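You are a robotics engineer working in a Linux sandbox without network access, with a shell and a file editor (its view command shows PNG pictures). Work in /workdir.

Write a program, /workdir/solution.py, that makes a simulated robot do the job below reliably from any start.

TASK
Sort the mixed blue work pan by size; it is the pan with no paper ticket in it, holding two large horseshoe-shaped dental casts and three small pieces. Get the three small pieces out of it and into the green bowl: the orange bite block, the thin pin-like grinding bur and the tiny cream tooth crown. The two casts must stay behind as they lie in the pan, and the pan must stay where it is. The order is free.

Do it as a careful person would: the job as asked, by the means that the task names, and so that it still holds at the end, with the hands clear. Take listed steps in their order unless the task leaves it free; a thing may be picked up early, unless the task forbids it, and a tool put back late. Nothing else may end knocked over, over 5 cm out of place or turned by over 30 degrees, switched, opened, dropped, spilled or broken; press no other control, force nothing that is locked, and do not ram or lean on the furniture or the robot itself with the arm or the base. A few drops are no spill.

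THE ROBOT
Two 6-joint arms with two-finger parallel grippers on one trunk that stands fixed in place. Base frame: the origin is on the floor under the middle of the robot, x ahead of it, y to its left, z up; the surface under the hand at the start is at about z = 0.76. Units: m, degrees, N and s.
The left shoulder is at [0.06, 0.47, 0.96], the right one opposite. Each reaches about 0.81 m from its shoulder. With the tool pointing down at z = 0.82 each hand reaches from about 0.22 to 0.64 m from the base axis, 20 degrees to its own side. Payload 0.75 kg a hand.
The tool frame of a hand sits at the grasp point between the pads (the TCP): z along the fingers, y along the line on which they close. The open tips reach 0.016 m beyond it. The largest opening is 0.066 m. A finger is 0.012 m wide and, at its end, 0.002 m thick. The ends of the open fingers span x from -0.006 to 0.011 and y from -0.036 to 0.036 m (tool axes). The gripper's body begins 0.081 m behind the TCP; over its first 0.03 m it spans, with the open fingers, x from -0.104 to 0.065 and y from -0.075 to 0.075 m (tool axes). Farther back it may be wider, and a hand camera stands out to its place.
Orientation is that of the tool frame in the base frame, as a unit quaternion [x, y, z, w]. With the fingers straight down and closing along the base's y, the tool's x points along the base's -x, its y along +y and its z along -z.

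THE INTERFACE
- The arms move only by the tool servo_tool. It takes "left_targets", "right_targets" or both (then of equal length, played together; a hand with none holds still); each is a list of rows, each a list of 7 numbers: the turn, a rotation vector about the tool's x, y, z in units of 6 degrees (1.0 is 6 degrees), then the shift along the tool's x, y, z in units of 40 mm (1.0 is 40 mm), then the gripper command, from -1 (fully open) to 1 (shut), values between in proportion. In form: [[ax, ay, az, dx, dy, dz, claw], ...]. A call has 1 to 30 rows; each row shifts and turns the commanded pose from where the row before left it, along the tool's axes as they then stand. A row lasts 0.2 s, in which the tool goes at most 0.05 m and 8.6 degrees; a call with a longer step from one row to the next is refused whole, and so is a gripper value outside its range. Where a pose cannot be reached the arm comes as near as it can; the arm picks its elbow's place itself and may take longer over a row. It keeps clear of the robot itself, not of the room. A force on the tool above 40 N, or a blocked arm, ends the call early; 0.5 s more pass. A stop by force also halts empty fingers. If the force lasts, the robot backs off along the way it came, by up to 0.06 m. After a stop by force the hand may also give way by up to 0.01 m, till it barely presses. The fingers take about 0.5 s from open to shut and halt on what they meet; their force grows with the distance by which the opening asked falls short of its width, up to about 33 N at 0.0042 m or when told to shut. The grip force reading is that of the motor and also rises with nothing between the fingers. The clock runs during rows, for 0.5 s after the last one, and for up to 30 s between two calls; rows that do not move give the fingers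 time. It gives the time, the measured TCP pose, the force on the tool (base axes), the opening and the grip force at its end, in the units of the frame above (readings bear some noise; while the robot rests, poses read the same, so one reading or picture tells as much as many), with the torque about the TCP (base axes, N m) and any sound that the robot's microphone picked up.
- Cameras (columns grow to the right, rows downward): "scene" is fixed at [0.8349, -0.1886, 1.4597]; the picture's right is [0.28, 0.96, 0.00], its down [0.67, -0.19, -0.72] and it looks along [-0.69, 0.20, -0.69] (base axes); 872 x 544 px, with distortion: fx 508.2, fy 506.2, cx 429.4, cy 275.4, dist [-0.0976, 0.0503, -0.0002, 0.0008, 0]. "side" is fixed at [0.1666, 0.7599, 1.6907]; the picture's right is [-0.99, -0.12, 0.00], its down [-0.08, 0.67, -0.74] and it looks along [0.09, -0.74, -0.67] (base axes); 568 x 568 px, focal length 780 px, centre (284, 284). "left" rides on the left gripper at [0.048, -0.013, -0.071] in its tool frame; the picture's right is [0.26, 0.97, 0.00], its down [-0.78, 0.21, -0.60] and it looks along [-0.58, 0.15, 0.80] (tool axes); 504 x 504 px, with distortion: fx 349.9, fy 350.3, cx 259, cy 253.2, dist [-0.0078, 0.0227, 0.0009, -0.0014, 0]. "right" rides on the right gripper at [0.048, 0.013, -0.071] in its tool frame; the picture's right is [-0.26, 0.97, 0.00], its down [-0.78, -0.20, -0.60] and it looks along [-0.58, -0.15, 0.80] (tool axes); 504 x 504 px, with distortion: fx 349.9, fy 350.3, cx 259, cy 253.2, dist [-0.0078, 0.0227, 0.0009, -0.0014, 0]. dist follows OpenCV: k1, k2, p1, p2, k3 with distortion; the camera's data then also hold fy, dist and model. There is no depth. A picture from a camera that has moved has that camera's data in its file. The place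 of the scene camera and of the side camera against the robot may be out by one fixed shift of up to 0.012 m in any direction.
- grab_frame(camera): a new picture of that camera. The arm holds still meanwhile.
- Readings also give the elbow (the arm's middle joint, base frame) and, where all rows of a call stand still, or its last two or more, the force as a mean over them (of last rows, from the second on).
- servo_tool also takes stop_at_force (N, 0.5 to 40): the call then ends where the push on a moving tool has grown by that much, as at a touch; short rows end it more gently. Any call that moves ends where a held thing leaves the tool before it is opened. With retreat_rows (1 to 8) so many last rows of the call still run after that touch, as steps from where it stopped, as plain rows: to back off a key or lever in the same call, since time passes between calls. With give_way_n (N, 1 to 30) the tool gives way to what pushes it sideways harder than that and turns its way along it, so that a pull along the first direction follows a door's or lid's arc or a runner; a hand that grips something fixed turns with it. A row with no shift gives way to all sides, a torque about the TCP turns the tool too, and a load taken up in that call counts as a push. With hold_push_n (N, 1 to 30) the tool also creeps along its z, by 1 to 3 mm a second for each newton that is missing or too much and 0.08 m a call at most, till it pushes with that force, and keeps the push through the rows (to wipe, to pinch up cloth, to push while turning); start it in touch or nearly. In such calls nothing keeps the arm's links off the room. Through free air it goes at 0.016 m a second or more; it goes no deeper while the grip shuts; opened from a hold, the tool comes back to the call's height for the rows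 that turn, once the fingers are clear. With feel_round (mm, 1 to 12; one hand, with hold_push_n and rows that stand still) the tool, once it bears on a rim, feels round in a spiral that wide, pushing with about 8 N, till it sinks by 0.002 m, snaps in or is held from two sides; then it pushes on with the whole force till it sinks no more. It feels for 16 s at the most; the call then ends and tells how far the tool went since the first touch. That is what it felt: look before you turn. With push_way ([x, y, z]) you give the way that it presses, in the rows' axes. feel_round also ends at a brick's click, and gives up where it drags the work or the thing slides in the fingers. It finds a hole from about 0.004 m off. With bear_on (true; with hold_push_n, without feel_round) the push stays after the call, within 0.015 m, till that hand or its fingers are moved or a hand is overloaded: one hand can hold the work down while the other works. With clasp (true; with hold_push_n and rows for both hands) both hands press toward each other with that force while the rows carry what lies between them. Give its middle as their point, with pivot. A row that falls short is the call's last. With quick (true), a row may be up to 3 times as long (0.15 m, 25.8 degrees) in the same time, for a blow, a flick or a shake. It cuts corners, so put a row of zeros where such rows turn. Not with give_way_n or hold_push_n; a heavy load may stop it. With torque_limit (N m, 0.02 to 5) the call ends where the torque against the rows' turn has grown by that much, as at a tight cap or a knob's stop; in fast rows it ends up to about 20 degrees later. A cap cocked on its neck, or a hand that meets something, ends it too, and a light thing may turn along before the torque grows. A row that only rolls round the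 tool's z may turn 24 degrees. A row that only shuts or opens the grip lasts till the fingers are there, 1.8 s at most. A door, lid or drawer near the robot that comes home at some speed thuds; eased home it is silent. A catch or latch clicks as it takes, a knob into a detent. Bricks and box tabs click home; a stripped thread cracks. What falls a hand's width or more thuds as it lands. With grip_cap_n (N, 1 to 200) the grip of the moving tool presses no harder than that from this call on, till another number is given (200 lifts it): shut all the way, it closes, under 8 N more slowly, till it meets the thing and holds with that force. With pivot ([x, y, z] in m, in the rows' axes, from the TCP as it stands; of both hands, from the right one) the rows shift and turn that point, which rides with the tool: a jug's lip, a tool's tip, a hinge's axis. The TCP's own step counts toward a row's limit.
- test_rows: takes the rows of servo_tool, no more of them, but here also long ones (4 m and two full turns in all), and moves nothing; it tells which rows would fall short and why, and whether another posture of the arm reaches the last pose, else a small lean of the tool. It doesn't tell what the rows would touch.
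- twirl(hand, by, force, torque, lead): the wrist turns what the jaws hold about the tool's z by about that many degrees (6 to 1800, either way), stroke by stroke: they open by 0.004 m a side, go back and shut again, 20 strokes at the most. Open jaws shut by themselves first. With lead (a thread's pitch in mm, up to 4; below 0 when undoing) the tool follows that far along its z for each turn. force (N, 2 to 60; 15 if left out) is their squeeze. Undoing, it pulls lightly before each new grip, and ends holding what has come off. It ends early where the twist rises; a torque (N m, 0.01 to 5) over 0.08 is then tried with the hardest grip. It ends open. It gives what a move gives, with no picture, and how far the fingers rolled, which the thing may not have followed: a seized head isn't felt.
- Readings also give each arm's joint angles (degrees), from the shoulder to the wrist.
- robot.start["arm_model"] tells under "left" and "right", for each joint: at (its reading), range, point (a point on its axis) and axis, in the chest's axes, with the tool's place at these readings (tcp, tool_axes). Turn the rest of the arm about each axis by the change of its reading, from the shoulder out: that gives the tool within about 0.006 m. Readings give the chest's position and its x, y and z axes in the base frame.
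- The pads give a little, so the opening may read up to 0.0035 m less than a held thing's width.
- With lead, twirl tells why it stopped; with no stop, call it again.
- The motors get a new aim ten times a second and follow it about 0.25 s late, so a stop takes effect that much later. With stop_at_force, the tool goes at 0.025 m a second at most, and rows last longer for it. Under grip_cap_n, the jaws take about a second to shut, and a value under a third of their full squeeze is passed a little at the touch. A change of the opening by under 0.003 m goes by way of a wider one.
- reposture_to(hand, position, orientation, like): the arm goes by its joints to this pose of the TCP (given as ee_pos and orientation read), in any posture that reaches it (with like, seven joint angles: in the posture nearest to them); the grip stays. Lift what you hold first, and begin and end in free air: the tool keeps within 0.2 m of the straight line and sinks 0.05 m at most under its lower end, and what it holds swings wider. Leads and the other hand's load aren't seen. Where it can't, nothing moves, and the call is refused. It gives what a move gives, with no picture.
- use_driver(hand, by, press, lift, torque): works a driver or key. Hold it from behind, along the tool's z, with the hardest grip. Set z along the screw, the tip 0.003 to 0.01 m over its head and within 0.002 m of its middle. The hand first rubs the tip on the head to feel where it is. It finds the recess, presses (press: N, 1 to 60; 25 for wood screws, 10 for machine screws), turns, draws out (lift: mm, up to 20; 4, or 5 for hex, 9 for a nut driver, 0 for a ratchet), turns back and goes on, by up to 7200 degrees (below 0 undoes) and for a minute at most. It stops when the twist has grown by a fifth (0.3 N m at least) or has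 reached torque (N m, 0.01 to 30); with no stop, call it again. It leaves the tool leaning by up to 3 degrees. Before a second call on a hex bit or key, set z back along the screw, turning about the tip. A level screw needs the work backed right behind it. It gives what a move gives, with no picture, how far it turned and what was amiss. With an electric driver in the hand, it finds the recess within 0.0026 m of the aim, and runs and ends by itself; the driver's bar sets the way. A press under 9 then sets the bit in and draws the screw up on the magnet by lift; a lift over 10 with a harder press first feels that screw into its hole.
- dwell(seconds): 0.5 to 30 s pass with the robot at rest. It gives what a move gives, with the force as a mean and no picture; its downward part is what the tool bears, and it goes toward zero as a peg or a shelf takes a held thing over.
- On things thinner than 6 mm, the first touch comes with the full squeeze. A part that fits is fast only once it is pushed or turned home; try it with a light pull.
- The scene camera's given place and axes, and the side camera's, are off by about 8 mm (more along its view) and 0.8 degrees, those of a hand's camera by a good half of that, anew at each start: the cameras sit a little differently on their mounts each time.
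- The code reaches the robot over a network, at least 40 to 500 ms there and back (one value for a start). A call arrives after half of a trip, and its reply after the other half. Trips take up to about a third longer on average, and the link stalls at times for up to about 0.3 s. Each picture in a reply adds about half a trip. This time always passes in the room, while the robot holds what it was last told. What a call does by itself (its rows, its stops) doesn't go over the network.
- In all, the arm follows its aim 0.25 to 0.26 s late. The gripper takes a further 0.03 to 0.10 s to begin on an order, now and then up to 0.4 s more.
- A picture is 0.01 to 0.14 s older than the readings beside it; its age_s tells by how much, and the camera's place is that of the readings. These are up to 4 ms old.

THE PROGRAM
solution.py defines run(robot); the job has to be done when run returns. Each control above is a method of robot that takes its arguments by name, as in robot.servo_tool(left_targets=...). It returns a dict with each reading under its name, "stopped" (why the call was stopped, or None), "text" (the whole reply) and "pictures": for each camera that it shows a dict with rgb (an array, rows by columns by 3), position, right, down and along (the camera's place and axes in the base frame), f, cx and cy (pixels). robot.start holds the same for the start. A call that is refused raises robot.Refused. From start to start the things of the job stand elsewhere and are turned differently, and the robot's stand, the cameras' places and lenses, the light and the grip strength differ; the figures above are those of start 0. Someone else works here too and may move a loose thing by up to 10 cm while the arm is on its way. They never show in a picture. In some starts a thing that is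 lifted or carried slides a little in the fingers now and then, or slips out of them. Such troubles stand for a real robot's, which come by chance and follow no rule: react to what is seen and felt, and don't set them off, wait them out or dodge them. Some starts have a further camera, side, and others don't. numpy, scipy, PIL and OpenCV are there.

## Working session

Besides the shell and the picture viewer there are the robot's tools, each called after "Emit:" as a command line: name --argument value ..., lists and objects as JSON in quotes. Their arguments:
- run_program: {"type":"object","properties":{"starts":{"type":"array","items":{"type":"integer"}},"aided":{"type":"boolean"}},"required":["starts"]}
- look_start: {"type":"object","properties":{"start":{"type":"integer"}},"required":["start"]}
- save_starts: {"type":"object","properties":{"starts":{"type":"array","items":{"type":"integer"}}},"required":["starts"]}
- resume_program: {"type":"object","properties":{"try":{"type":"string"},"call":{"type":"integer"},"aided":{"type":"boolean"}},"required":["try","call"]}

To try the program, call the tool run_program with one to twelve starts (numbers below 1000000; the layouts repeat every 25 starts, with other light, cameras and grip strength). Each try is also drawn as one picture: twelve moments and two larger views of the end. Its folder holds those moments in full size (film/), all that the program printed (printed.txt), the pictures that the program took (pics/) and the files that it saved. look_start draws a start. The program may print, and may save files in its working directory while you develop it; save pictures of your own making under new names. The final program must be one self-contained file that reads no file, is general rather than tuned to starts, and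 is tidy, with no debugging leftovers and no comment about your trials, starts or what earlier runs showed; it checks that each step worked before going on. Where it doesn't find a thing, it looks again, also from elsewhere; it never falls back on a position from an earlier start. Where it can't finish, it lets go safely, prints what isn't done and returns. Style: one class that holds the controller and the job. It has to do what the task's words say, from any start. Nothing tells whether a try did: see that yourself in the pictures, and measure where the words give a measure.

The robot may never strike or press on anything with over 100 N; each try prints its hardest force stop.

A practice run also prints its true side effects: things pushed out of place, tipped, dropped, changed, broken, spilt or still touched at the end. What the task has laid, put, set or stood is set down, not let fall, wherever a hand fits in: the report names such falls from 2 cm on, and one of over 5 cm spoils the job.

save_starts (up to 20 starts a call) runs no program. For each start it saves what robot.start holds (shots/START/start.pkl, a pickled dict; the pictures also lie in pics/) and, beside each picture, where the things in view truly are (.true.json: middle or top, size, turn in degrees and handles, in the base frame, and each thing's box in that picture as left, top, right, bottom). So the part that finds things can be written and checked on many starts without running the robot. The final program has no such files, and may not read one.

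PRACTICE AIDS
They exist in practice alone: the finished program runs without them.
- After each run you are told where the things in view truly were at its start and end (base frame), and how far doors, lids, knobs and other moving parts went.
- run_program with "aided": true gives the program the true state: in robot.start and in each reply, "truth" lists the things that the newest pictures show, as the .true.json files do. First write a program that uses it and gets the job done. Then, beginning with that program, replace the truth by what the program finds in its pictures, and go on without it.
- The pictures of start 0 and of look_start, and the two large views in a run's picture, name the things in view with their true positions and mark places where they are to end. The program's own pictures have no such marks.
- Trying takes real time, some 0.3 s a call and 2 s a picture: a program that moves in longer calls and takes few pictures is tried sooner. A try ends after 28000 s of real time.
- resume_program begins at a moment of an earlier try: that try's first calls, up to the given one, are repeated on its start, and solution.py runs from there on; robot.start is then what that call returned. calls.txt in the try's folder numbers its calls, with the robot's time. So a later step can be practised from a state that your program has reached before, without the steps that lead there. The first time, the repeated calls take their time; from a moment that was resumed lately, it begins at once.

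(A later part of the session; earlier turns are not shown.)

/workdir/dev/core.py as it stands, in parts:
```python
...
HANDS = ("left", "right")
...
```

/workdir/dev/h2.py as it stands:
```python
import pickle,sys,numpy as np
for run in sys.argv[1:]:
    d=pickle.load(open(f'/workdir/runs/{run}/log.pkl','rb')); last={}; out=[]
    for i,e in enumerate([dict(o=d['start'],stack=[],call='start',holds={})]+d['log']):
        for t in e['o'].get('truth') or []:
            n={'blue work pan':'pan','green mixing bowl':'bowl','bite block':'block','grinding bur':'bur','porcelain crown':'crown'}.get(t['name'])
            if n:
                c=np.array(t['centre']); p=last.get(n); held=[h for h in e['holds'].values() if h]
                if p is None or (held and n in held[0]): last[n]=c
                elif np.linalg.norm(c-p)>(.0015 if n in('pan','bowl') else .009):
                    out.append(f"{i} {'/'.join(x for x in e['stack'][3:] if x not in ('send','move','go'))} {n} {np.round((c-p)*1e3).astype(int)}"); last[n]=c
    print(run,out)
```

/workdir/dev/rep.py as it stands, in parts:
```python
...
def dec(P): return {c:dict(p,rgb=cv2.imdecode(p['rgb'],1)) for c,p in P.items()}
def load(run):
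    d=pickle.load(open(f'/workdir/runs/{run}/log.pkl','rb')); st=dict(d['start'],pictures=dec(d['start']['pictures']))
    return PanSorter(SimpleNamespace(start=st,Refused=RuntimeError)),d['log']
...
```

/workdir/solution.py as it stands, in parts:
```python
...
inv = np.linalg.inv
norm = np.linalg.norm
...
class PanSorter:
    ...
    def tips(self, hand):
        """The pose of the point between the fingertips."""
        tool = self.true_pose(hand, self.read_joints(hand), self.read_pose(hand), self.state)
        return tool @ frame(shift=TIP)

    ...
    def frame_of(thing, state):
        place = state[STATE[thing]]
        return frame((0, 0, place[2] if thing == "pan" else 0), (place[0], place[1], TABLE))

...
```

```bash
cd /workdir; export OMP_NUM_THREADS=1; python dev/h2.py 018_start77 018_start78 018_start80 018_start81; for r in 77 78; do echo $r; grep  "FAKESLIP\|SEARCH_PAN\|PICK\|PUT \|IN_BOWL\|STOP\|plan" runs/018_start$r/trace.txt | tail -28; done; cat dev/c3.py
```

```text
018_start77 ['29 transfer/pick/lower/creep/creep pan [2 1 0]', '30 transfer/pick/grip pan [-2 -2  0]', '42 transfer/pick/line_up block [-16  52   0]', '127 transfer/put/set_down/grip crown [-13  13 -11]']
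018_start78 ['38 transfer/pick/grip pan [0 6 0]']
018_start80 ['34 transfer/pick/grip pan [ 3 -6  0]', '68 transfer/pick/grip block [  5 -13   0]', '68 transfer/pick/grip bur [19 30  1]', '68 transfer/pick/grip crown [ 12 -16   0]', '68 transfer/pick/grip pan [  3 -11   0]', '69 transfer/pick/grip pan [-2  5  0]', '111 transfer/pick/grip pan [ 3 -4  0]', '186 transfer/put/set_down/grip crown [-22  -1 -10]', '248 transfer/pick/grip pan [4 1 0]', '259 transfer/put/set_down/grip block [ -5  -2 -14]']
018_start81 ['33 transfer/pick/grip pan [0 3 0]', '82 transfer/pick/grip block [-10  -4   0]', '108 transfer/pick/grip block [ -9 -11   0]', '108 transfer/pick/grip pan [-2 -1  0]', '253 transfer/put/set_down/grip block [ -8   3 -15]']
77
 91 168.4 PICK crown right -> True 
 94 173.7 FAKESLIP False crown [  0.5  42.7  92.3]
 95 176.4 PUT crown right -> False 
 99 182.1 SEARCH_PAN right crown -> True 
 99 182.1   plan crown right 0.025 0.0 [-0.0  0.0  0.0] cost 0.1 room 17 st 0.644
117 215.3 PICK crown right -> True 
128 232.5 PUT crown right -> True 
130 234.2 IN_BOWL crown right -> False 
143 278.7 SEARCH_PAN right crown -> False 
147 289.6 SEARCH_PAN right bite block -> True 
147 289.6   plan bite block right 0.063 0.0 [137.0 -15.0   0.0] cost 6.9 room 14 st 0.618
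166 332.4 PICK bite block right -> True 
169 340.6 FAKESLIP False bite block [-68.1  34.3 104.3]
170 342.1 PUT bite block right -> False 
184 384.4 SEARCH_PAN right bite block -> False 
188 394.2 IN_BOWL bite block right -> False 
203 429.7 SEARCH_PAN right bite block -> False 
207 437.9 IN_BOWL bite block right -> False 
222 471.0 SEARCH_PAN right bite block -> False 
226 478.6 IN_BOWL bite block right -> False 
241 510.1 SEARCH_PAN right bite block -> False 
245 517.4 IN_BOWL bite block right -> False 
260 548.1 SEARCH_PAN right bite block -> False 
264 555.7 IN_BOWL bite block right -> False 
279 586.5 SEARCH_PAN right bite block -> False 
283 593.9 IN_BOWL bite block right -> False 
298 625.3 SEARCH_PAN right bite block -> False 
302 632.5 IN_BOWL bite block right -> False 
78
152 324.6 SEARCH_PAN right bite block -> True 
152 324.6   plan bite block right 0.046 0.0 [90.0 -5.0 -2.0] cost 1.5 room 11 st 0.923
170 358.9 PICK bite block right -> True 
173 364.9 FAKESLIP False bite block [  0.9  -1.6 106.7]
174 367.1 PUT bite block right -> False 
178 373.0 SEARCH_PAN right bite block -> True 
178 373.0   plan bite block right 0.046 0.0 [-76.0   5.0   2.0] cost 2.2 room 15 st 0.920
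178 373.0   plan bite block left 0.046 0.01 [-80.0 -30.0  -4.0] cost 15.7 room 6 st 0.951
198 407.7 STOP stopped in row 6 (right hand): the held thing left the tool; the commanded pose is now the measured one
198 410.5 PICK bite block right -> False 
215 449.5 SEARCH_PAN right bite block -> False 
219 457.2 IN_BOWL bite block right -> False 
236 495.4 SEARCH_PAN left bite block -> False 
248 524.3 SEARCH_PAN left bite block -> False 
252 530.5 IN_BOWL bite block left -> False 
273 575.2 SEARCH_PAN right bite block -> False 
289 608.6 SEARCH_PAN right bite block -> False 
293 615.2 IN_BOWL bite block right -> False 
310 652.0 SEARCH_PAN left bite block -> False 
322 681.8 SEARCH_PAN left bite block -> False 
326 688.7 IN_BOWL bite block left -> False 
346 736.3 SEARCH_PAN right bite block -> False 
362 773.7 SEARCH_PAN right bite block -> False 
366 781.5 IN_BOWL bite block right -> False 
382 818.9 SEARCH_PAN left bite block -> False 
394 852.0 SEARCH_PAN left bite block -> False 
398 859.8 IN_BOWL bite block left -> False 
419 906.4 SEARCH_PAN right bite block -> False 
import sys; sys.path.insert(0,'dev')
from rep import *
j,log=load(sys.argv[1]); ims=[]
for i in map(int,sys.argv[2:]):
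    e=log[i-1]; c=e['kw']['camera']; im=dec(e['o']['pictures'])[c]['rgb'][...,::-1]
    print(i,c,e['state'][:5],[ (t['name'],t['centre'],t.get('yaw')) for t in e['o'].get('truth') or [] if t['name'] in('blue work pan','green mixing bowl')])
    ims.append(cv2.resize(im,None,fx=504/im.shape[0],fy=504/im.shape[0]))
cv2.imwrite('dev/m1.png',np.hstack(ims))
```

```bash
cd /workdir; export OMP_NUM_THREADS=1; cat > dev/c6.py <<'E'
# c6.py run first last : hand-camera looks between these calls
import sys; sys.path.insert(0,'dev')
from rep import *
ims=[]
a=sys.argv[1:]
for run,lo,hi in zip(a[::3],a[1::3],a[2::3]):
    j,log=load(run)
    for i in range(int(lo),int(hi)+1):
        e=log[i-1]; c=e['kw'].get('camera')
        if c in HANDS:
            im=np.ascontiguousarray(dec(e['o']['pictures'])[c]['rgb'][...,::-1]); cv2.putText(im,f'{run[9:]}#{i} {c}',(2,20),0,.8,(255,255,255),2); ims.append(cv2.resize(im,(360,360),interpolation=cv2.INTER_AREA))
while len(ims)%4: ims.append(ims[0]*0)
cv2.imwrite('dev/m1.png',np.vstack([np.hstack(ims[i:i+4]) for i in range(0,len(ims),4)]))
E
python dev/c6.py 018_start77 171 184 018_start78 175 178 018_start78 200 215
```

```text
(no output)
```

View /workdir/dev/m1.png

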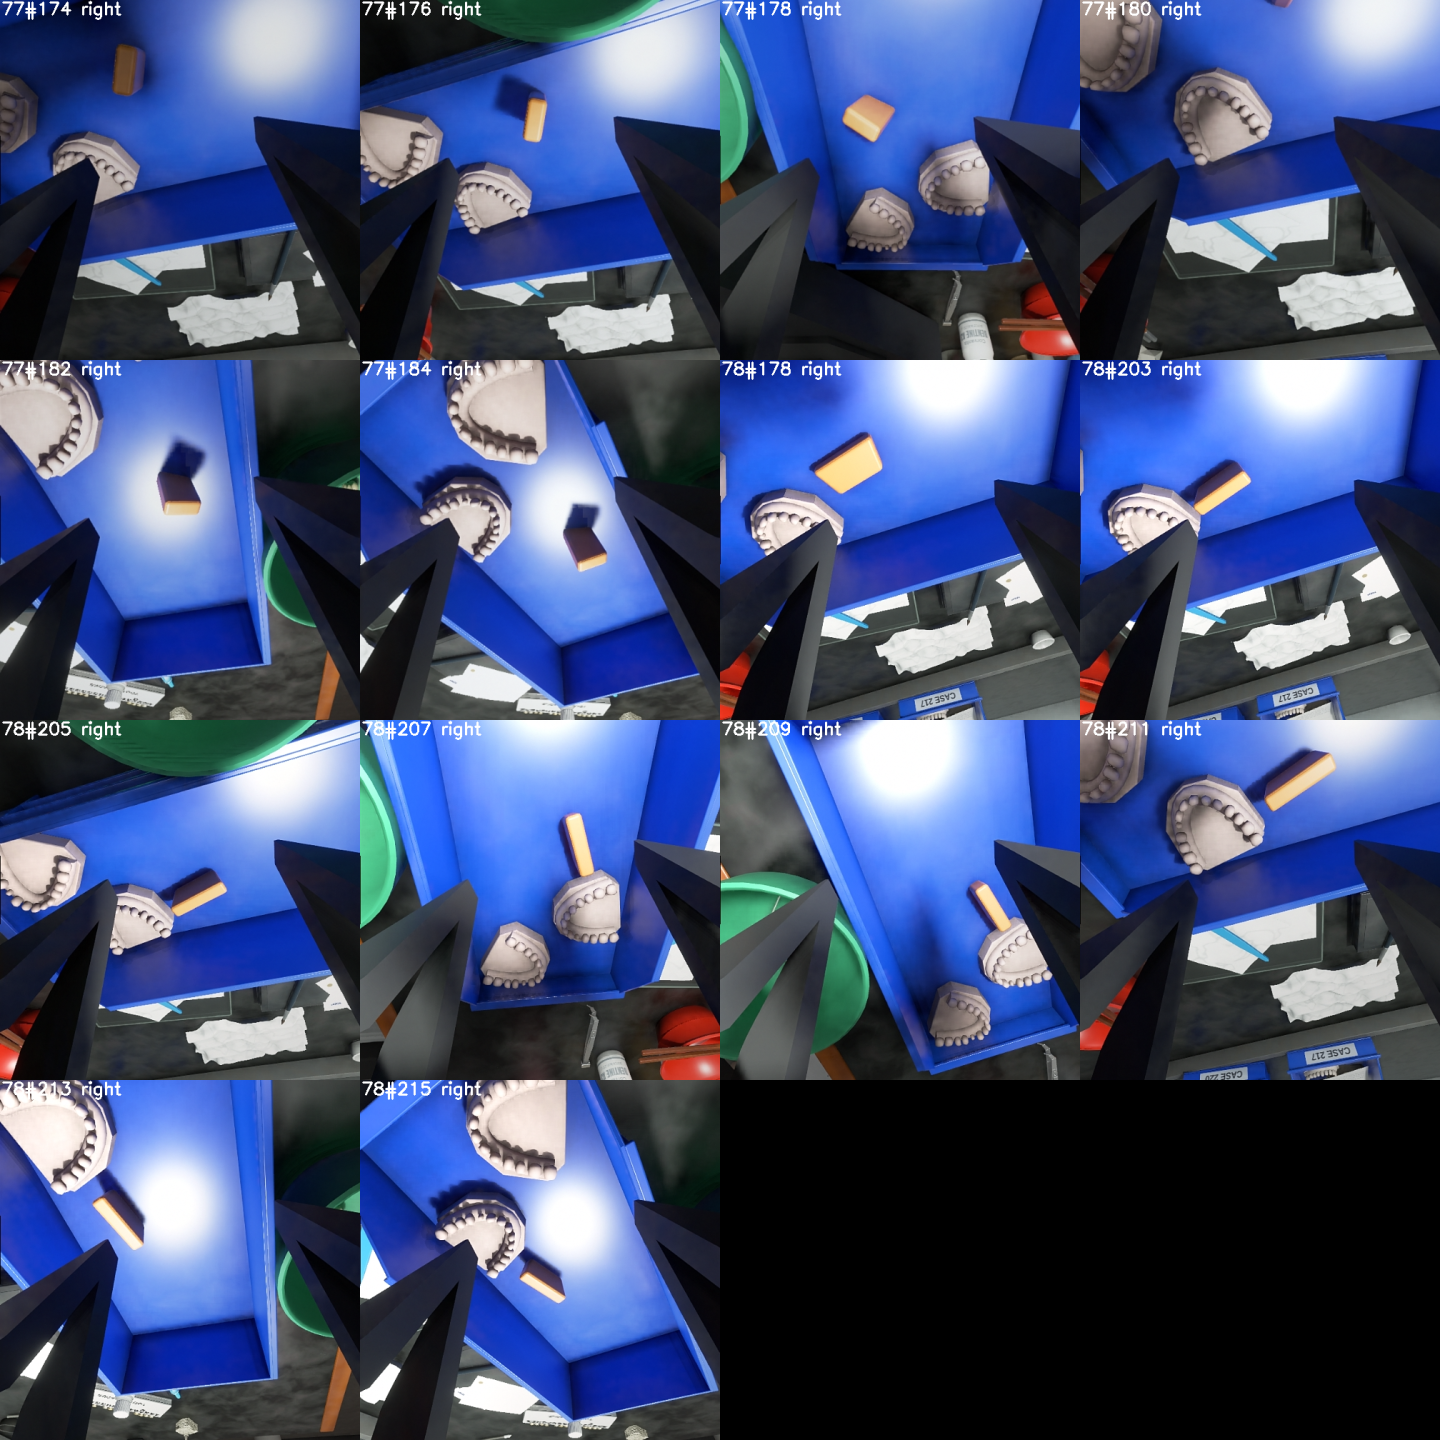

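```bash
cd /workdir; export OMP_NUM_THREADS=1; sed -n '/^ 1[0-9] /,/^ 9[5-9] /p' runs/018_start80/trace.txt | cut -c1-170 | grep -v "look {" | head -130; python - <<'E'
import json,glob
for f in glob.glob('shots/0/pics/*scene*.true.json')+glob.glob('shots/0/*scene*.true.json'):
    d=json.load(open(f)); d=d if isinstance(d,list) else d.get('things',d)
    for t in d:
        if t['name'] in('bite block','grinding bur','porcelain crown'): print(t)
E
```

```text
 11  20.8   locate pan True [ 0.0  0.0  0.0] cpu 0.9
 11  20.8 SURVEY_BENCH ['pan'] -> True 
 12  25.4   mv l search_pan/fly_to/go z112.8 err [ 1.2 -2.9  1.0] rot0.5 F [-20  21  -2] w 0.066
 13  25.4   sight bur True [-14.5  54.6] m0.78 err [-1.5 -0.4]
 13  25.4   sight crown True [ -0.0 101.5] m0.82 err [-0.0  1.5]
 13  25.4   sight bite block True [ 0.1 -0.1] m0.93 err [-0.9 -0.1]
 13  25.4 SEARCH_PAN left bur -> True 
 13  25.4   plan bur left 0.014 0.0 [-168.0    5.0    2.0] cost 3.3 room 11 st 0.926
 13  25.4   plan bur right 0.038 0.0 [ 91.0 -25.0   2.0] cost 23.0 room 6 st 0.954
 14  36.1   mv l pick/line_up/fly_to/go z101.0 err [-0.3 -1.9 -6.2] rot0.2 F [  7 -10  -2] w 0.0146
 15  37.4   mv l pick/line_up/fly_to/go z100.5 err [-1.6  1.8 -6.7] rot1.1 F [ 5 -6 -6] w 0.0146
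 16  38.6   mv l pick/line_up/fly_to/go z101.3 err [-0.5 -0.0 -5.9] rot0.5 F [ 12 -14  -4] w 0.0146
 17  38.6   sight bur True [-13.5  56.2] m0.83 err [-0.5  1.2]
 18  42.7   mv l pick/line_up/go z45.9 err [ 1.0 -1.7  2.3] rot0.5 F [-1  0  3] w 0.0146
 19  42.7   sight bur True [-12.0  56.4] m0.78 err [ 1.0  1.4]
 20  45.6   cr l z31.0 ask [  2.0   0.7 -18.8] got [  1.8   1.0 -16.1] F [-14  17   1] w 0.0146
 21  46.6   cr l z23.9 ask [ 0.7 -0.1 -9.2] got [ 0.2 -0.3 -7.1] F [-7  8  4] w 0.0146
 22  47.7   cr l z17.6 ask [ 0.6  0.2 -4.9] got [ 0.5  1.4 -6.3] F [-12  14   4] w 0.0146
 23  48.7   cr l z15.1 ask [ 0.3 -0.8 -1.5] got [-0.2  0.5 -2.5] F [-17  20   3] w 0.0146
 24  49.7   cr l z15.1 ask [ 0.4 -1.1 -1.3] got [ 1.5 -2.1  0.0] F [-12  13   4] w 0.0146
 25  50.7   cr l z14.9 ask [-0.7  0.4 -1.3] got [ 0.4 -0.9 -0.2] F [-3  3  4] w 0.0146
 26  51.7   cr l z14.5 ask [-0.0  0.0 -1.2] got [ 0.2 -0.1 -0.5] F [-3  4  5] w 0.0146
 27  52.7   cr l z14.2 ask [-0.0  0.0 -0.7] got [ 0.2 -0.2 -0.3] F [-2  3  5] w 0.0146
 27  52.7 LOWER left -> False 
 28  52.7   sight bur True [-11.8  56.0] m0.69 err [ 1.2  1.0]
 28  52.7 LINE_UP bur left -> True 
 29  55.4   cr l z12.3 ask [-1.1  1.0 -5.0] got [-0.2 -0.1 -1.8] F [-3  4  5] w 0.0146
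 30  56.4   cr l z9.2 ask [-0.9  1.1 -3.9] got [-1.0  0.2 -3.1] F [ 0  0  4] w 0.0146
 31  57.4   cr l z4.6 ask [-0.2  0.9 -2.1] got [-1.3  1.6 -4.5] F [-17  17   4] w 0.0146
 32  58.4   cr l z4.5 ask [ 0.7 -0.2 -1.5] got [ 0.1 -0.2 -0.1] F [-19  21   6] w 0.0147
 33  59.4   cr l z4.9 ask [ 0.6 -0.1 -1.5] got [ 0.4 -0.2  0.4] F [-12  13   7] w 0.0146
 33  59.4 LOWER left 0.008 -> True 
 34  61.7 GRIP left 7.5 -> 0.0014 8.5
 37  65.9 FAKESLIP False bur [-14.0  57.7   8.0]
 38  67.1   mv l pick/go z40.3 err [-2.2  1.6 -4.2] rot1.5 F [-2  4 -8] w 0.0
 38  67.1 PICK bur left -> False 
 38  67.1 PUT_BACK left -> None 
 40  67.1   locate pan True [ 0.0  0.0  0.0] cpu 2.3
 40  67.1 SURVEY_BENCH ['pan'] -> True 
 41  72.3   mv l search_pan/rise/go z110.6 err [ 1.2 -2.2  4.6] rot0.7 F [ 0  1 -8] w 0.0
 42  73.5   mv l search_pan/rise/go z109.9 err [ 2.2 -3.1  3.8] rot1.0 F [ 6 -8  5] w 0.0
 43  74.8   mv l search_pan/rise/go z109.0 err [ 1.0 -3.4  3.0] rot0.8 F [ 2 -3  3] w 0.0
 44  76.2   mv l search_pan/rise/go z104.1 err [-0.4  0.8 -2.0] rot0.2 F [-7  9  0] w 0.0
 45  82.4   mv l search_pan/fly_to/go z116.7 err [ 2.4 -1.3  5.0] rot0.8 F [ 11 -12  -4] w 0.0656
 46  82.4   sight bur True [-17.0  55.4] m0.77 err [-1.0 -6.6]
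 46  82.4   sight crown True [  0.5  95.0] m0.83 err [ 0.5 -5.0]
 46  82.4   sight bite block True [ 0.2 -5.6] m0.93 err [ 0.2 -6.6]
 46  82.4 SEARCH_PAN left bur -> True 
 46  82.4   plan bur left 0.014 0.0 [24.0  5.0 -4.0] cost 3.8 room 14 st 0.939
 46  82.4   plan bur right 0.038 0.0 [ 95.0 -25.0   0.0] cost 22.7 room 6 st 0.954
 47  93.4   mv l pick/line_up/fly_to/go z110.9 err [ 0.3 -2.0  3.6] rot0.5 F [ 0  0  4] w 0.0327
 48  93.4   sight bur True [-16.3  56.0] m0.80 err [-0.3 -6.0]
 49  98.9   mv l pick/line_up/go z48.6 err [ 1.0 -2.4  4.7] rot0.6 F [-20  20   0] w 0.0148
 50 100.2   mv l pick/line_up/go z45.1 err [ 1.0 -1.0  1.3] rot0.4 F [ 6 -6  6] w 0.0148
 51 100.2   sight bur True [-15.9  56.8] m0.85 err [ 0.1 -5.2]
 52 104.5   cr l z29.2 ask [ -2.0  -1.7 -17.3] got [ -2.8  -0.7 -15.7] F [-18  18   3] w 0.0148
 53 105.5   cr l z20.9 ask [-0.1 -1.2 -7.9] got [-0.3 -0.5 -8.3] F [-21  20   2] w 0.0148
 54 106.6   cr l z18.3 ask [ 0.1 -0.8 -2.9] got [-0.9 -1.9 -2.5] F [-20  19   4] w 0.0148
 55 107.6   cr l z17.3 ask [ 0.7  0.4 -1.5] got [ 0.5  0.1 -1.0] F [-19  19   4] w 0.0148
 56 108.6   cr l z16.9 ask [ 0.3  0.4 -1.5] got [ 0.6 -0.7 -0.4] F [-14  13   4] w 0.0148
 57 109.6   cr l z16.3 ask [-0.0  0.0 -1.5] got [ 1.0 -0.5 -0.7] F [-8  7  4] w 0.0148
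 58 110.6   cr l z13.9 ask [-0.0  0.0 -1.5] got [-0.5  0.4 -2.4] F [-14  12   4] w 0.0148
 58 110.6 LOWER left -> False 
 59 110.6   sight bur True [-16.0  57.1] m0.87 err [-0.0 -4.9]
 59 110.6 LINE_UP bur left -> True 
 60 114.3   cr l z11.0 ask [-0.5  1.2 -4.7] got [ 0.0 -0.1 -2.8] F [-15  12   4] w 0.0148
 61 115.3   cr l z9.8 ask [-0.6  1.3 -3.0] got [ 1.9  0.3 -1.2] F [ 4 -4  4] w 0.0148
 62 116.3   cr l z7.5 ask [-1.9  1.1 -0.0] got [-1.9  1.6 -2.3] F [-10  10   2] w 0.0148
 63 117.4   cr l z7.3 ask [-0.5 -0.0 -1.5] got [-0.0  0.1 -0.2] F [-6  6  4] w 0.0148
 64 118.4   cr l z4.3 ask [-0.5 -0.1 -1.5] got [-1.7  1.0 -3.0] F [-22  22   3] w 0.0148
 65 119.4   cr l z3.9 ask [ 0.7 -0.8 -1.5] got [ 0.8 -0.9 -0.4] F [ 0  0  5] w 0.0151
 66 120.4   cr l z3.8 ask [ 0.1 -0.2 -1.5] got [ 0.1 -0.1 -0.1] F [-5  6  6] w 0.0151
 67 121.4   cr l z4.0 ask [ 0.0 -0.0 -1.5] got [ 0.3 -1.0  0.2] F [-5  5  8] w 0.0154
 67 121.4 LOWER left 0.008 -> True 
 68 123.4 GRIP left 7.5 -> 0.0 15.3
 69 124.8 GRIP left 0.014 -> 0.0132 0.1
 69 124.8 PICK bur left -> False 
 69 124.8 PUT_BACK left -> None 
 71 124.8   locate pan True [ 0.0  0.0  0.0] cpu 2.0
 71 124.8 SURVEY_BENCH ['pan'] -> True 
 72 130.4   mv l search_pan/rise/go z107.1 err [-0.4  0.4 -0.4] rot1.0 F [ 24 -24   0] w 0.0138
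 73 132.2   mv l search_pan/fly_to/go z108.3 err [-1.4  0.5 -3.4] rot0.4 F [ 23 -25  -1] w 0.0662
 74 132.2   sight bur False False False err False
 74 132.2   sight crown True [  4.1  93.4] m0.84 err [ 0.9 -6.7]
 74 132.2   sight bite block True [ 0.3 -4.9] m0.93 err [ 0.3 -7.9]
 75 140.9   mv l search_pan/fly_to/go z114.6 err [ 0.2  0.6  3.3] rot0.2 F [-3  4 -8] w 0.0662
 76 140.9   sight bur True [-4.6 94.0] m0.73 err [-0.8 -8.9]
 76 140.9   sight crown True [  1.6  95.6] m0.54 err [-1.7 -4.4]
 76 140.9   sight bite block True [ 0.2 -5.2] m0.92 err [ 0.2 -8.2]
 76 140.9 SEARCH_PAN left bur -> True 
 76 140.9   plan bur left 0.014 -0.003 [-143.0    5.0    0.0] cost 7.7 room 5 st 0.918
 76 140.9   plan bur right 0.014 0.003 [ 59.0 -30.0  10.0] cost 22.4 room 3 st 0.954
 77 154.3   mv l pick/line_up/fly_to/go z104.8 err [-0.5  0.9 -2.9] rot0.4 F [ 17 -21  -2] w 0.0141
 78 154.3   sight bur False False False err False
 79 159.4   mv l pick/line_up/go z40.7 err [-2.5  2.6 -2.6] rot0.8 F [-4  3  3] w 0.0141
 80 159.4   sight bur True [-1.6 99.0] m0.84 err [ 2.2 -4.0]
 81 163.8   mv l pick/line_up/go z25.0 err [ 0.5 -0.2 -2.4] rot0.1 F [ 5 -6  5] w 0.0141
 82 164.8   cr l z22.5 ask [-0.4  0.1 -5.8] got [ 2.0 -1.8 -2.5] F [-2  2  5] w 0.0141
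 83 165.8   cr l z17.5 ask [-1.8  1.4 -4.2] got [-1.6  1.8 -5.1] F [-12  10   4] w 0.0141
 84 166.9   cr l z17.2 ask [-0.7  0.1 -1.5] got [-0.1  0.1 -0.2] F [-4  2  5] w 0.0141
 85 167.9   cr l z13.9 ask [-0.6 -0.0 -1.5] got [-1.0 -0.1 -3.4] F [-12  11   2] w 0.0141
 85 167.9 LOWER left -> False 
 86 167.9   sight bur True [-1.7 99.4] m0.86 err [ 2.0 -3.5]
 86 167.9 LINE_UP bur left -> True 
 87 171.7   cr l z13.3 ask [ 0.0  0.3 -5.0] got [ 0.2 -0.1 -0.5] F [-11  11   8] w 0.014
 88 172.7   cr l z13.2 ask [-0.1  0.4 -4.7] got [ 1.2 -1.5 -0.2] F [-6  6 11] w 0.014
 88 172.7 LOWER left 0.008 -> True 
 88 172.7 PICK bur left -> False 
 88 172.7 PUT_BACK left -> None 
 90 172.7   locate pan True [ 0.0  0.0  0.0] cpu 2.0
 90 172.7 SURVEY_BENCH ['pan'] -> True 
 91 178.3   mv l search_pan/rise/go z109.7 err [ 1.9 -1.2  1.9] rot0.6 F [ 3 -2 -6] w 0.0141
 92 183.6   mv l search_pan/fly_to/go z111.2 err [-3.0  1.1 -1.0] rot0.6 F [ 20 -21  -1] w 0.0657
 93 183.6   sight bur True [ -3.8 102.2] m0.67 err [-1.1 -0.8]
 93 183.6   sight crown True [   5.2  102.6] m0.84 err [ 0.9  1.6]
 93 183.6   sight bite block True [ 0.9  3.4] m0.93 err [ 1.0  0.4]
 93 183.6 SEARCH_PAN left bur -> True 
 93 183.6   plan bur left 0.014 0.006 [ 49.0 -15.0   0.0] cost 10.8 room 6 st 0.925
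 93 183.6   plan bur right 0.014 0.003 [ 60.0 -35.0  12.0] cost 24.2 room 4 st 0.944
 94 194.6   mv l pick/line_up/fly_to/go z108.3 err [ 1.2  0.6 -0.4] rot0.5 F [-17  24  -2] w 0.014
{'name': 'bite block', 'centre': [0.456, -0.06, 0.769], 'size': [0.05, 0.026, 0.012], 'yaw': -90.0, 'tilt': 0, 'foot_top_z': [0.763, 0.775], 'box': [419, 405, 452, 428]}
{'name': 'grinding bur', 'centre': [0.442, -0.005, 0.764], 'size': [0.004, 0.003, 0.027], 'yaw': -90.0, 'tilt': 88, 'foot_top_z': [0.762, 0.767], 'box': [464, 395, 471, 410]}
{'name': 'porcelain crown', 'centre': [0.455, 0.04, 0.768], 'size': [0.01, 0.01, 0.01], 'yaw': -90.0, 'tilt': 0, 'foot_top_z': [0.763, 0.773], 'box': [494, 397, 502, 406]}
```

```bash
cd /workdir; for r in runs/01[1-8]*; do grep -h "GRIP .* 7.5" $r/trace.txt | tail -n +2 | awk -v r=$r '{printf "%s %s %s %s | ", substr(r,6), $1,$7,$8}'; done; echo
```

```text
013_start14 33 0.0014 13.3 | 013_start14 44 -> 0.0115 | 013_start15 32 0.0015 8.3 | 013_start15 44 -> 0.0115 | 013_start16 35 0.0015 9.5 | 013_start16 45 -> 0.0117 | 013_start16 54 0.0002 0.1 | 013_start27 30 0.0014 8.0 | 013_start27 42 -> 0.0118 | 014_start28 107 0.0014 8.7 | 014_start28 445 0.0015 7.9 | 014_start28 523 0.0014 8.5 | 014_start29 100 0.0014 8.7 | 014_start29 198 0.0015 15.1 | 014_start29 274 0.0015 9.1 | 014_start29 371 0.0024 8.6 | 014_start29 465 0.0015 8.6 | 014_start29 570 0.0015 11.6 | 014_start30 277 0.0017 8.5 | 014_start30 473 0.0016 8.3 | 014_start30 572 0.0013 17.4 | 014_start32 90 0.0012 20.3 | 014_start32 196 0.0013 7.9 | 014_start32 296 0.002 7.9 | 014_start32 404 0.0001 4.2 | 014_start32 497 0.0014 0.0 | 014_start32 598 0.0015 7.9 | 015_start51 30 0.0018 8.1 | 015_start51 43 -> 0.0117 | 015_start52 30 0.0 1.6 | 015_start52 55 0.0012 20.1 | 015_start52 67 -> 0.0112 |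 015_start53 35 0.0031 12.5 | 015_start53 45 -> 0.0129 | 015_start53 56 0.0001 26.4 | 015_start54 29 0.0014 9.6 | 015_start54 42 -> 0.0116 | 015_start55 32 0.0016 8.6 | 015_start55 43 -> 0.0115 | 015_start56 34 0.0017 6.1 | 015_start56 45 -> 0.0114 | 016_start53 38 0.0 25.5 | 016_start53 71 0.0013 15.7 | 016_start53 82 -> 0.0113 | 016_start53 93 0.0 0.1 | 016_start57 31 0.0013 10.7 | 016_start57 42 -> 0.0117 | 016_start58 34 0.0018 8.3 | 016_start58 45 -> 0.0113 | 016_start58 56 0.0001 24.6 | 016_start59 32 0.0017 8.4 | 016_start59 42 -> 0.0117 | 016_start60 30 0.0016 8.6 | 016_start60 42 -> 0.0116 | 016_start61 33 0.0018 7.5 | 016_start61 46 -> 0.0117 | 016_start62 32 0.0012 17.9 | 016_start62 43 -> 0.0115 | 016_start63 37 0.0015 9.2 | 016_start63 48 -> 0.0116 | 016_start63 59 0.0 0.1 | 016_start64 34 0.0017 9.6 | 016_start64 48 -> 0.0114 | 016_start65 31 0.0018 7.9 | 016_start65 44 -> 0.0116 | 017_start66 36 0.0017 7.0 | 017_start66 67 0.0016 8.7 | 017_start66 78 -> 0.0116 | 017_start67 35 0.002 9.1 | 017_start67 66 0.0031 8.8 | 017_start67 80 -> 0.0128 | 017_start67 201 0.0002 0.1 | 017_start68 36 0.0015 8.0 | 017_start68 68 0.0017 8.3 | 017_start68 80 -> 0.0115 | 017_start76 35 0.0012 8.8 | 017_start76 63 0.0015 8.3 | 017_start76 74 -> 0.0113 | 017_start77 30 0.0 18.2 | 017_start77 55 0.0015 11.9 | 018_start67 31 0.0015 8.8 | 018_start67 61 0.0001 12.5 | 018_start67 95 0.0016 8.3 | 018_start67 106 -> 0.0116 | 018_start77 30 0.0015 8.2 | 018_start77 56 0.0015 8.1 | 018_start77 67 -> 0.0115 | 018_start78 38 0.0029 8.7 | 018_start78 71 0.0 0.0 | 018_start79 33 0.0017 8.3 | 018_start80 34 0.0014 8.5 | 018_start80 68 0.0 15.3 | 018_start80 111 0.0017 7.4 | 018_start80 123 -> 0.0119 | 018_start80 225 0.0 0.1 | 018_start81 33 0.002 6.6 | 018_start81 82 0.0021 9.9 | 018_start81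 108 0.0029 9.9 | 018_start81 120 -> 0.0129 | 
```

```bash
cd /workdir; for v in v1 v2 v3; do echo == $v; grep -h -A22 "def pick" dev/src_$v/p5*.py | cut -c1-130; done; grep -l "variant" runs/*/*.py runs/*/*.txt 2>/dev/null | head; ls runs/014_start28
```

```text
== v1
    def pick(self, name, hand):
        """Take the piece and lift it off the pan's floor; True if it is in the fingers."""
        piece, arm = PIECES[name], self.arms[hand]
        grasp = self.plan_grasp(name, hand)
        if grasp.cost > 100 or grasp.room < -0.002:
            return False
        arm.opening = piece.opening
        self.fly_to(hand, self.gate(grasp.pose[:3, 3]), grasp.pose)
        if not self.line_up(name, hand, grasp.pose):
            return False

        target = self.grasp_pose(name, hand, grasp.pose)
        touched = self.lower(hand, target, 0.008 if name == "bur" else 0.0)
        if self.tips(hand)[2, 3] > target[2, 3] + 0.005 or (name == "bur" and not touched):
            return False
        self.grip(hand, 0, piece.force)
        self.loosen("pan", (0.002, 0.002, 0.01))

        tips, spot = self.tips(hand), self.spots[name]
        arm.holds = name
        box = np.array(list(product((-0.5, 0.5), (-0.5, 0.5), (0, 1)))) * piece.size
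        lying = self.frame_of("pan", self.state) @ frame((0, 0, spot.angle), (*spot.place, PAN_FLOOR))
        arm.load = apply(inv(tips) @ lying, box)
== v2
    def pick(self, name, hand, grasp):
        """Take the piece and lift it off the pan's floor; True if it is in the fingers."""
        piece, arm = PIECES[name], self.arms[hand]
        arm.opening = grasp.opening
        self.fly_to(hand, self.gate(grasp.pose[:3, 3]), grasp.pose)
        if not self.line_up(name, hand, grasp):
            return False

        target = self.grasp_pose(name, hand, grasp)
        touched = self.lower(hand, target, 0.008 if name == "bur" else 0.0)
        if self.tips(hand)[2, 3] > target[2, 3] + 0.0075 - piece.tips or (name == "bur" and not touched):
            return False
        self.grip(hand, 0, piece.force)
        self.loosen("pan", (0.002, 0.002, 0.01))
        arm.holds = name
        if not self.still_holds(hand):
            arm.holds = None
            self.grip(hand, grasp.opening)
            return False

        tips, spot = self.tips(hand), self.spots.pop(name)
        box = np.array(list(product((-0.5, 0.5), (-0.5, 0.5), (0, 1)))) * piece.size
        lying = self.frame_of("pan", self.state) @ frame((0, 0, spot.angle), (*spot.place, PAN_FLOOR))
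== v3
    def pick(self, name, hand, grasp):
        """Take the piece and lift it off the pan's floor; True if it is in the fingers."""
        piece, arm = PIECES[name], self.arms[hand]
        arm.opening = grasp.opening
        if not self.line_up(name, hand, grasp):
            return False

        target = self.grasp_pose(name, hand, grasp)
        touched = self.lower(hand, target, 0.008 if name == "bur" else 0.0)
        if self.tips(hand)[2, 3] > target[2, 3] + 0.0075 - piece.tips or (name == "bur" and not touched):
            return False
        self.grip(hand, 0, piece.force)
        self.loosen("pan", (0.002, 0.002, 0.01))
        arm.holds, arm.taken_at = name, self.tips(hand)
        if not self.still_holds(hand):
            arm.holds = None
            self.grip(hand, grasp.opening)
            return False

        spot = self.spots.pop(name)
        box = np.array(list(product((-0.5, 0.5), (-0.5, 0.5), (0, 1)))) * piece.size
        lying = self.frame_of("pan", self.state) @ frame((0, 0, spot.angle), (*spot.place, PAN_FLOOR))
        arm.load = apply(inv(arm.taken_at) @ lying, box)
runs/012_start11/solution.py
runs/012_start13/solution.py
runs/012_start17/solution.py
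runs/014_start28/solution.py
runs/014_start29/solution.py
runs/014_start30/solution.py
runs/014_start32/solution.py
calls.txt
film
film.png
log.pkl
pics
printed.txt
solution.py
trace.txt
```

```bash
cd /workdir; export OMP_NUM_THREADS=1; grep -n -B3 -A10 "variant ==\|variant:" runs/012_start11/solution.py | head -60; cat runs/012_start1*/printed.txt | cut -c1-700; cat > dev/pinch.py <<'E'
# all bur pinches: geometry and outcome
import sys,glob,os; sys.path.insert(0,'dev')
from rep import *
import re
for pat in sys.argv[1:]:
  for r in sorted(glob.glob(f'runs/{pat}*')):
    run=os.path.basename(r); j,log=load(run); tr=open(r+'/trace.txt').read().split('\n')
    for i,e in enumerate(log):
        if e['call']=='servo_tool' and e['stack'][-3:]==['pick','grip','send'] and e['kw'].get('grip_cap_n',200)<10 and e['kw'].get('grip_cap_n')>1:
            h='left' if 'left_targets' in e['kw'] else 'right'
            k=i-1
            while log[k]['call']!='servo_tool': k-=1
            j.state=e['state']; j.reading=log[k]['o']; t0=inv(j.frame_of('pan',j.state))@j.tips(h); F=log[k]['o'][h+'_ft_force'][2]; w0=j.reading[h+'_grip_width']
            j.reading=e['o']; t1=inv(j.frame_of('pan',j.state))@j.tips(h)
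            L=[l for l in tr if 'sight bur True' in l and int(l[:3])<=i][-1]; sp=np.array(re.findall(r'-?\d+\.\d+',L.split('True')[1])[:2],float)/1e3
            off=t0[:2,:2].T@(sp-t0[:2,3]); ok=any(l.startswith('%3d'%n) and 'PICK bur' in l and 'True' in l for l in tr for n in range(i,i+7)) 
            T={t['name']:np.array(t['centre']) for x in [j.robot.start]+[x['o'] for x in log[:i]] for t in x.get('truth') or []}; T1={t['name']:np.array(t['centre']) for t in e['o'].get('truth') or []}
            drag=norm(T1['blue work pan']-T['blue work pan'])*1e3 if 'blue work pan' in T1 else -1
            print(run[:3],run[9:],i+1,h[0],'OK  ' if ok else 'FAIL','open %.0f'%(w0*1e3),'roll %5.1f pitch %5.1f'%(np.degrees(t0[2,1]),np.degrees(t0[2,0])),'off',(off*1e3).round(1),'Fz %.0f>%.0f'%(F,e['o'][h+'_ft_force'][2]),'d',((t1-t0)[:3,3]*1e3).round(1),'w',e['o'][h+'_grip_width'],e['o'][h+'_grip_force'],'drag %.0f'%drag)
E
python dev/pinch.py 013 014 015 016 017 018
```

```text
Not in the bowl: bur, crown, bite block
t 1329.2 calls 693 ['PICK bur left -> False', 'PICK bur left -> False', 'LINE_UP bur left -> False', 'PICK bur left -> False', 'PICK bur left -> False', 'PICK bur left -> False']
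bu0lc0:ok bu1lc1:ok bu0lc0:F@80 bu1lc1:F@104 bu0lc1:ok bu1lc1:F@162 bu0lc4:ok bu1lc6:LOST@209 pan5 bu:noplan bu1lc4:ok pan8 bu0lc0:F@275 bu1lc13:ok bu0lc0:ok pan7 bu1lc0:F@362 bu0lc0:F@384 pan7 bu1lc2:ok bu0lc0:ok pan5 bu1lc0:F@479 bu0lc0:ok bu1lc1:ok bu0lc0:ok bu1lc2:ok pan5 bu0lc1:ok bu1lc1:F@671
Not in the bowl: bur, crown, bite block
t 1561.4 calls 851 ['STOP stopped in row 3 (left hand): the held thing left the t']
bu0rc6:ok pan5 bu1rc4:ok bu0rc2:ok pan5 bu1rc3:ok bu0rc3:ok bu1rc4:ok bu0rc4:ok bu1rc3:ok pan5 bu0rc3:ok bu1rc4:ok bu0lc2:LOST@391 bu1lc1:ok bu0lc2:ok pan5 bu1lc3:ok bu0lc3:ok bu1lc1:ok bu0lc2:ok pan5 bu1lc2:ok bu0lc2:ok bu1lc2:ok bu0lc2:ok bu1lc2:ok pan5 bu0lc5:ok pan5 bu1lc4:ok
Not in the bowl: bur, crown, bite block
t 1404.2 calls 743 ['PICK bur left -> False', 'PICK bur left -> False', 'PICK bur left -> False']
bu0lc0:ok bu1lc1:F@45 bu0lc1:ok bu1lc1:F@97 bu0lc1:ok pan6 bu1lc0:ok pan5 bu0lc1:ok bu1lc0:ok bu0lc0:ok bu1lc0:ok bu0lc1:ok pan6 bu1lc2:F@334 bu0lc2:ok bu1lc2:ok bu0lc5:ok bu1lc3:ok pan6 bu0lc2:ok pan5 bu1lc2:ok pan5 bu0lc4:F@553 bu1lc3:F@575 bu0lc3:ok pan7 bu1lc3:ok pan5 bu0lc2:ok bu1lc1:ok
013 14 33 l OK   open 15 roll   0.6 pitch   5.7 off [-1.1 -0. ] Fz 9>7 d [ 2.  -0.2 -0. ] w 0.0014 13.3 drag -1
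013 15 32 l OK   open 15 roll   1.8 pitch  -0.4 off [-0.4 -0.9] Fz 8>7 d [ 1.4 -0.7 -0.2] w 0.0015 8.3 drag -1
013 16 35 r OK   open 14 roll  -4.1 pitch   5.8 off [-0.8  1.2] Fz 8>7 d [ 1.6  1.1 -0.3] w 0.0015 9.5 drag -1
013 27 30 r OK   open 15 roll  -1.6 pitch   6.8 off [-0.3 -0.7] Fz 10>8 d [ 0.5  0.2 -0.2] w 0.0014 8.0 drag -1
014 28 107 r OK   open 15 roll  -7.2 pitch  -9.8 off [-3.3  0.7] Fz 11>9 d [ 0.3  0.9 -0.7] w 0.0014 8.7 drag 2
014 28 445 r OK   open 14 roll   2.9 pitch -15.0 off [0.9 0.2] Fz 8>7 d [1.7 0.3 0.2] w 0.0015 7.9 drag 3
014 28 523 r OK   open 14 roll   1.7 pitch -28.6 off [ 0.2 -0.2] Fz 9>8 d [ 1.5 -0.9 -0.3] w 0.0014 8.5 drag 3
014 29 100 l OK   open 13 roll   0.4 pitch   6.5 off [0.1 0.3] Fz 13>11 d [ 0.6 -1.8  0.1] w 0.0014 8.7 drag 2
014 29 198 l OK   open 13 roll   0.3 pitch -19.9 off [-2.4  1. ] Fz 8>8 d [-0.3 -0.8 -0.2] w 0.0015 15.1 drag 2
014 29 274 l OK   open 14 roll  -1.8 pitch  10.7 off [0.  0.9] Fz 6>5 d [ 0.6  0.5 -0.3] w 0.0015 9.1 drag 6
014 29 371 l OK   open 13 roll   5.8 pitch -29.0 off [-3.6  0.2] Fz 11>10 d [ 1.2 -0.6 -0.6] w 0.0024 8.6 drag 3
014 29 465 l OK   open 13 roll  -0.5 pitch -15.7 off [ 0.2 -0.3] Fz 9>8 d [ 0.1 -1.4 -0.1] w 0.0015 8.6 drag 2
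014 29 570 l OK   open 14 roll  -0.2 pitch -14.8 off [-0.3  0.1] Fz 10>9 d [-0.4 -0.9  0. ] w 0.0015 11.6 drag 4
014 30 277 l OK   open 15 roll   2.7 pitch   5.3 off [-1.2 -1. ] Fz 8>6 d [ 0.7  0.2 -0.4] w 0.0017 8.5 drag 4
014 30 473 l OK   open 13 roll  12.3 pitch   5.2 off [ 0.2 -0. ] Fz 8>10 d [ 0.3 -0.4 -1.2] w 0.0016 8.3 drag 1
014 30 572 l OK   open 14 roll  -0.2 pitch -19.1 off [-1.9  0.8] Fz 7>5 d [ 2.1 -0.4 -0. ] w 0.0013 17.4 drag 2
014 32 90 r OK   open 14 roll   1.2 pitch -19.6 off [-3.3  0.6] Fz 10>10 d [0.3 0.7 0. ] w 0.0012 20.3 drag 1
014 32 196 r OK   open 14 roll   3.1 pitch -20.1 off [1.7 2.3] Fz 9>8 d [ 1.   0.8 -0.4] w 0.0013 7.9 drag 2
014 32 296 r OK   open 14 roll  -1.0 pitch -19.6 off [ 0.  -0.1] Fz 9>6 d [ 0.6  1.  -0.3] w 0.002 7.9 drag 3
014 32 404 r FAIL open 14 roll   9.3 pitch -31.6 off [-5.1  1.8] Fz 9>5 d [ 0.1  0.3 -1.1] w 0.0001 4.2 drag 0
014 32 497 r FAIL open 14 roll  -1.4 pitch  11.0 off [-0.4 -2.5] Fz 9>4 d [0.5 2.  1.4] w 0.0014 0.0 drag 3
014 32 598 r OK   open 14 roll   0.7 pitch -19.7 off [-6.   1.4] Fz 9>10 d [-0.1  0.6 -0.1] w 0.0015 7.9 drag 3
015 51 30 l OK   open 15 roll   0.4 pitch   5.6 off [ 0.6 -0.3] Fz 9>6 d [ 0.  -2.3 -0. ] w 0.0018 8.1 drag -1
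015 52 30 r FAIL open 14 roll  -0.3 pitch   6.6 off [-0.   0.2] Fz 9>9 d [0.  3.5 2. ] w 0.0 1.6 drag -1
015 52 55 r OK   open 13 roll   0.7 pitch  -0.7 off [-0.7  0.7] Fz 13>10 d [-0.5  2.2 -0.2] w 0.0012 20.1 drag -1
015 53 35 r OK   open 14 roll  -4.1 pitch   5.0 off [2.4 1.2] Fz 7>6 d [ 1.4 -0.1 -0.5] w 0.0031 12.5 drag -1
015 54 29 l OK   open 13 roll   1.0 pitch   6.5 off [0.1 0. ] Fz 8>8 d [ 0.2 -2.5 -0. ] w 0.0014 9.6 drag -1
015 55 32 l OK   open 14 roll   0.5 pitch   5.4 off [0.1 0.1] Fz 8>6 d [ 1.   0.4 -0.3] w 0.0016 8.6 drag -1
015 56 34 l OK   open 14 roll   1.7 pitch   5.5 off [-0.6  0.2] Fz 8>8 d [-0.1 -0.9 -0.1] w 0.0017 6.1 drag -1
016 53 38 r FAIL open 14 roll  -4.4 pitch   4.0 off [2.6 0.4] Fz 7>1 d [2.  0.8 3. ] w 0.0 25.5 drag -1
016 53 71 r OK   open 14 roll  -2.1 pitch   5.4 off [ 1.7 -0. ] Fz 9>9 d [ 0.8 -0.4 -0.2] w 0.0013 15.7 drag -1
016 57 31 r OK   open 14 roll  -1.1 pitch   6.6 off [ 0.3 -0.7] Fz 10>9 d [-0.2  1.5 -0.3] w 0.0013 10.7 drag -1
016 58 34 r OK   open 15 roll  -4.1 pitch   5.6 off [-0.5 -0.5] Fz 7>5 d [ 0.7  0.1 -0.2] w 0.0018 8.3 drag -1
016 59 32 l OK   open 15 roll  -1.7 pitch   6.2 off [1.  1.2] Fz 9>8 d [ 0.6 -0.3  0. ] w 0.0017 8.4 drag -1
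016 60 30 l OK   open 15 roll   2.0 pitch  -1.1 off [ 0.  -0.7] Fz 8>10 d [ 1.2  0.6 -0.4] w 0.0016 8.6 drag -1
016 61 33 l OK   open 15 roll   0.6 pitch   6.3 off [0.  0.2] Fz 9>9 d [-0.1 -2.2  0.3] w 0.0018 7.5 drag -1
016 62 32 r OK   open 14 roll  -1.0 pitch   5.3 off [-0.3  0.2] Fz 12>11 d [ 0.   1.8 -0.1] w 0.0012 17.9 drag -1
016 63 37 r OK   open 15 roll  -4.5 pitch   5.1 off [-0.5  0.5] Fz 8>9 d [ 0.9  0.1 -0.3] w 0.0015 9.2 drag -1
016 64 34 l OK   open 14 roll   1.3 pitch   7.3 off [-0.6  0. ] Fz 8>6 d [ 0.5 -0.7 -0.1] w 0.0017 9.6 drag -1
016 65 31 l OK   open 15 roll   1.7 pitch  -1.4 off [0.  0.4] Fz 8>8 d [ 2.5 -2.2 -0.2] w 0.0018 7.9 drag -1
```

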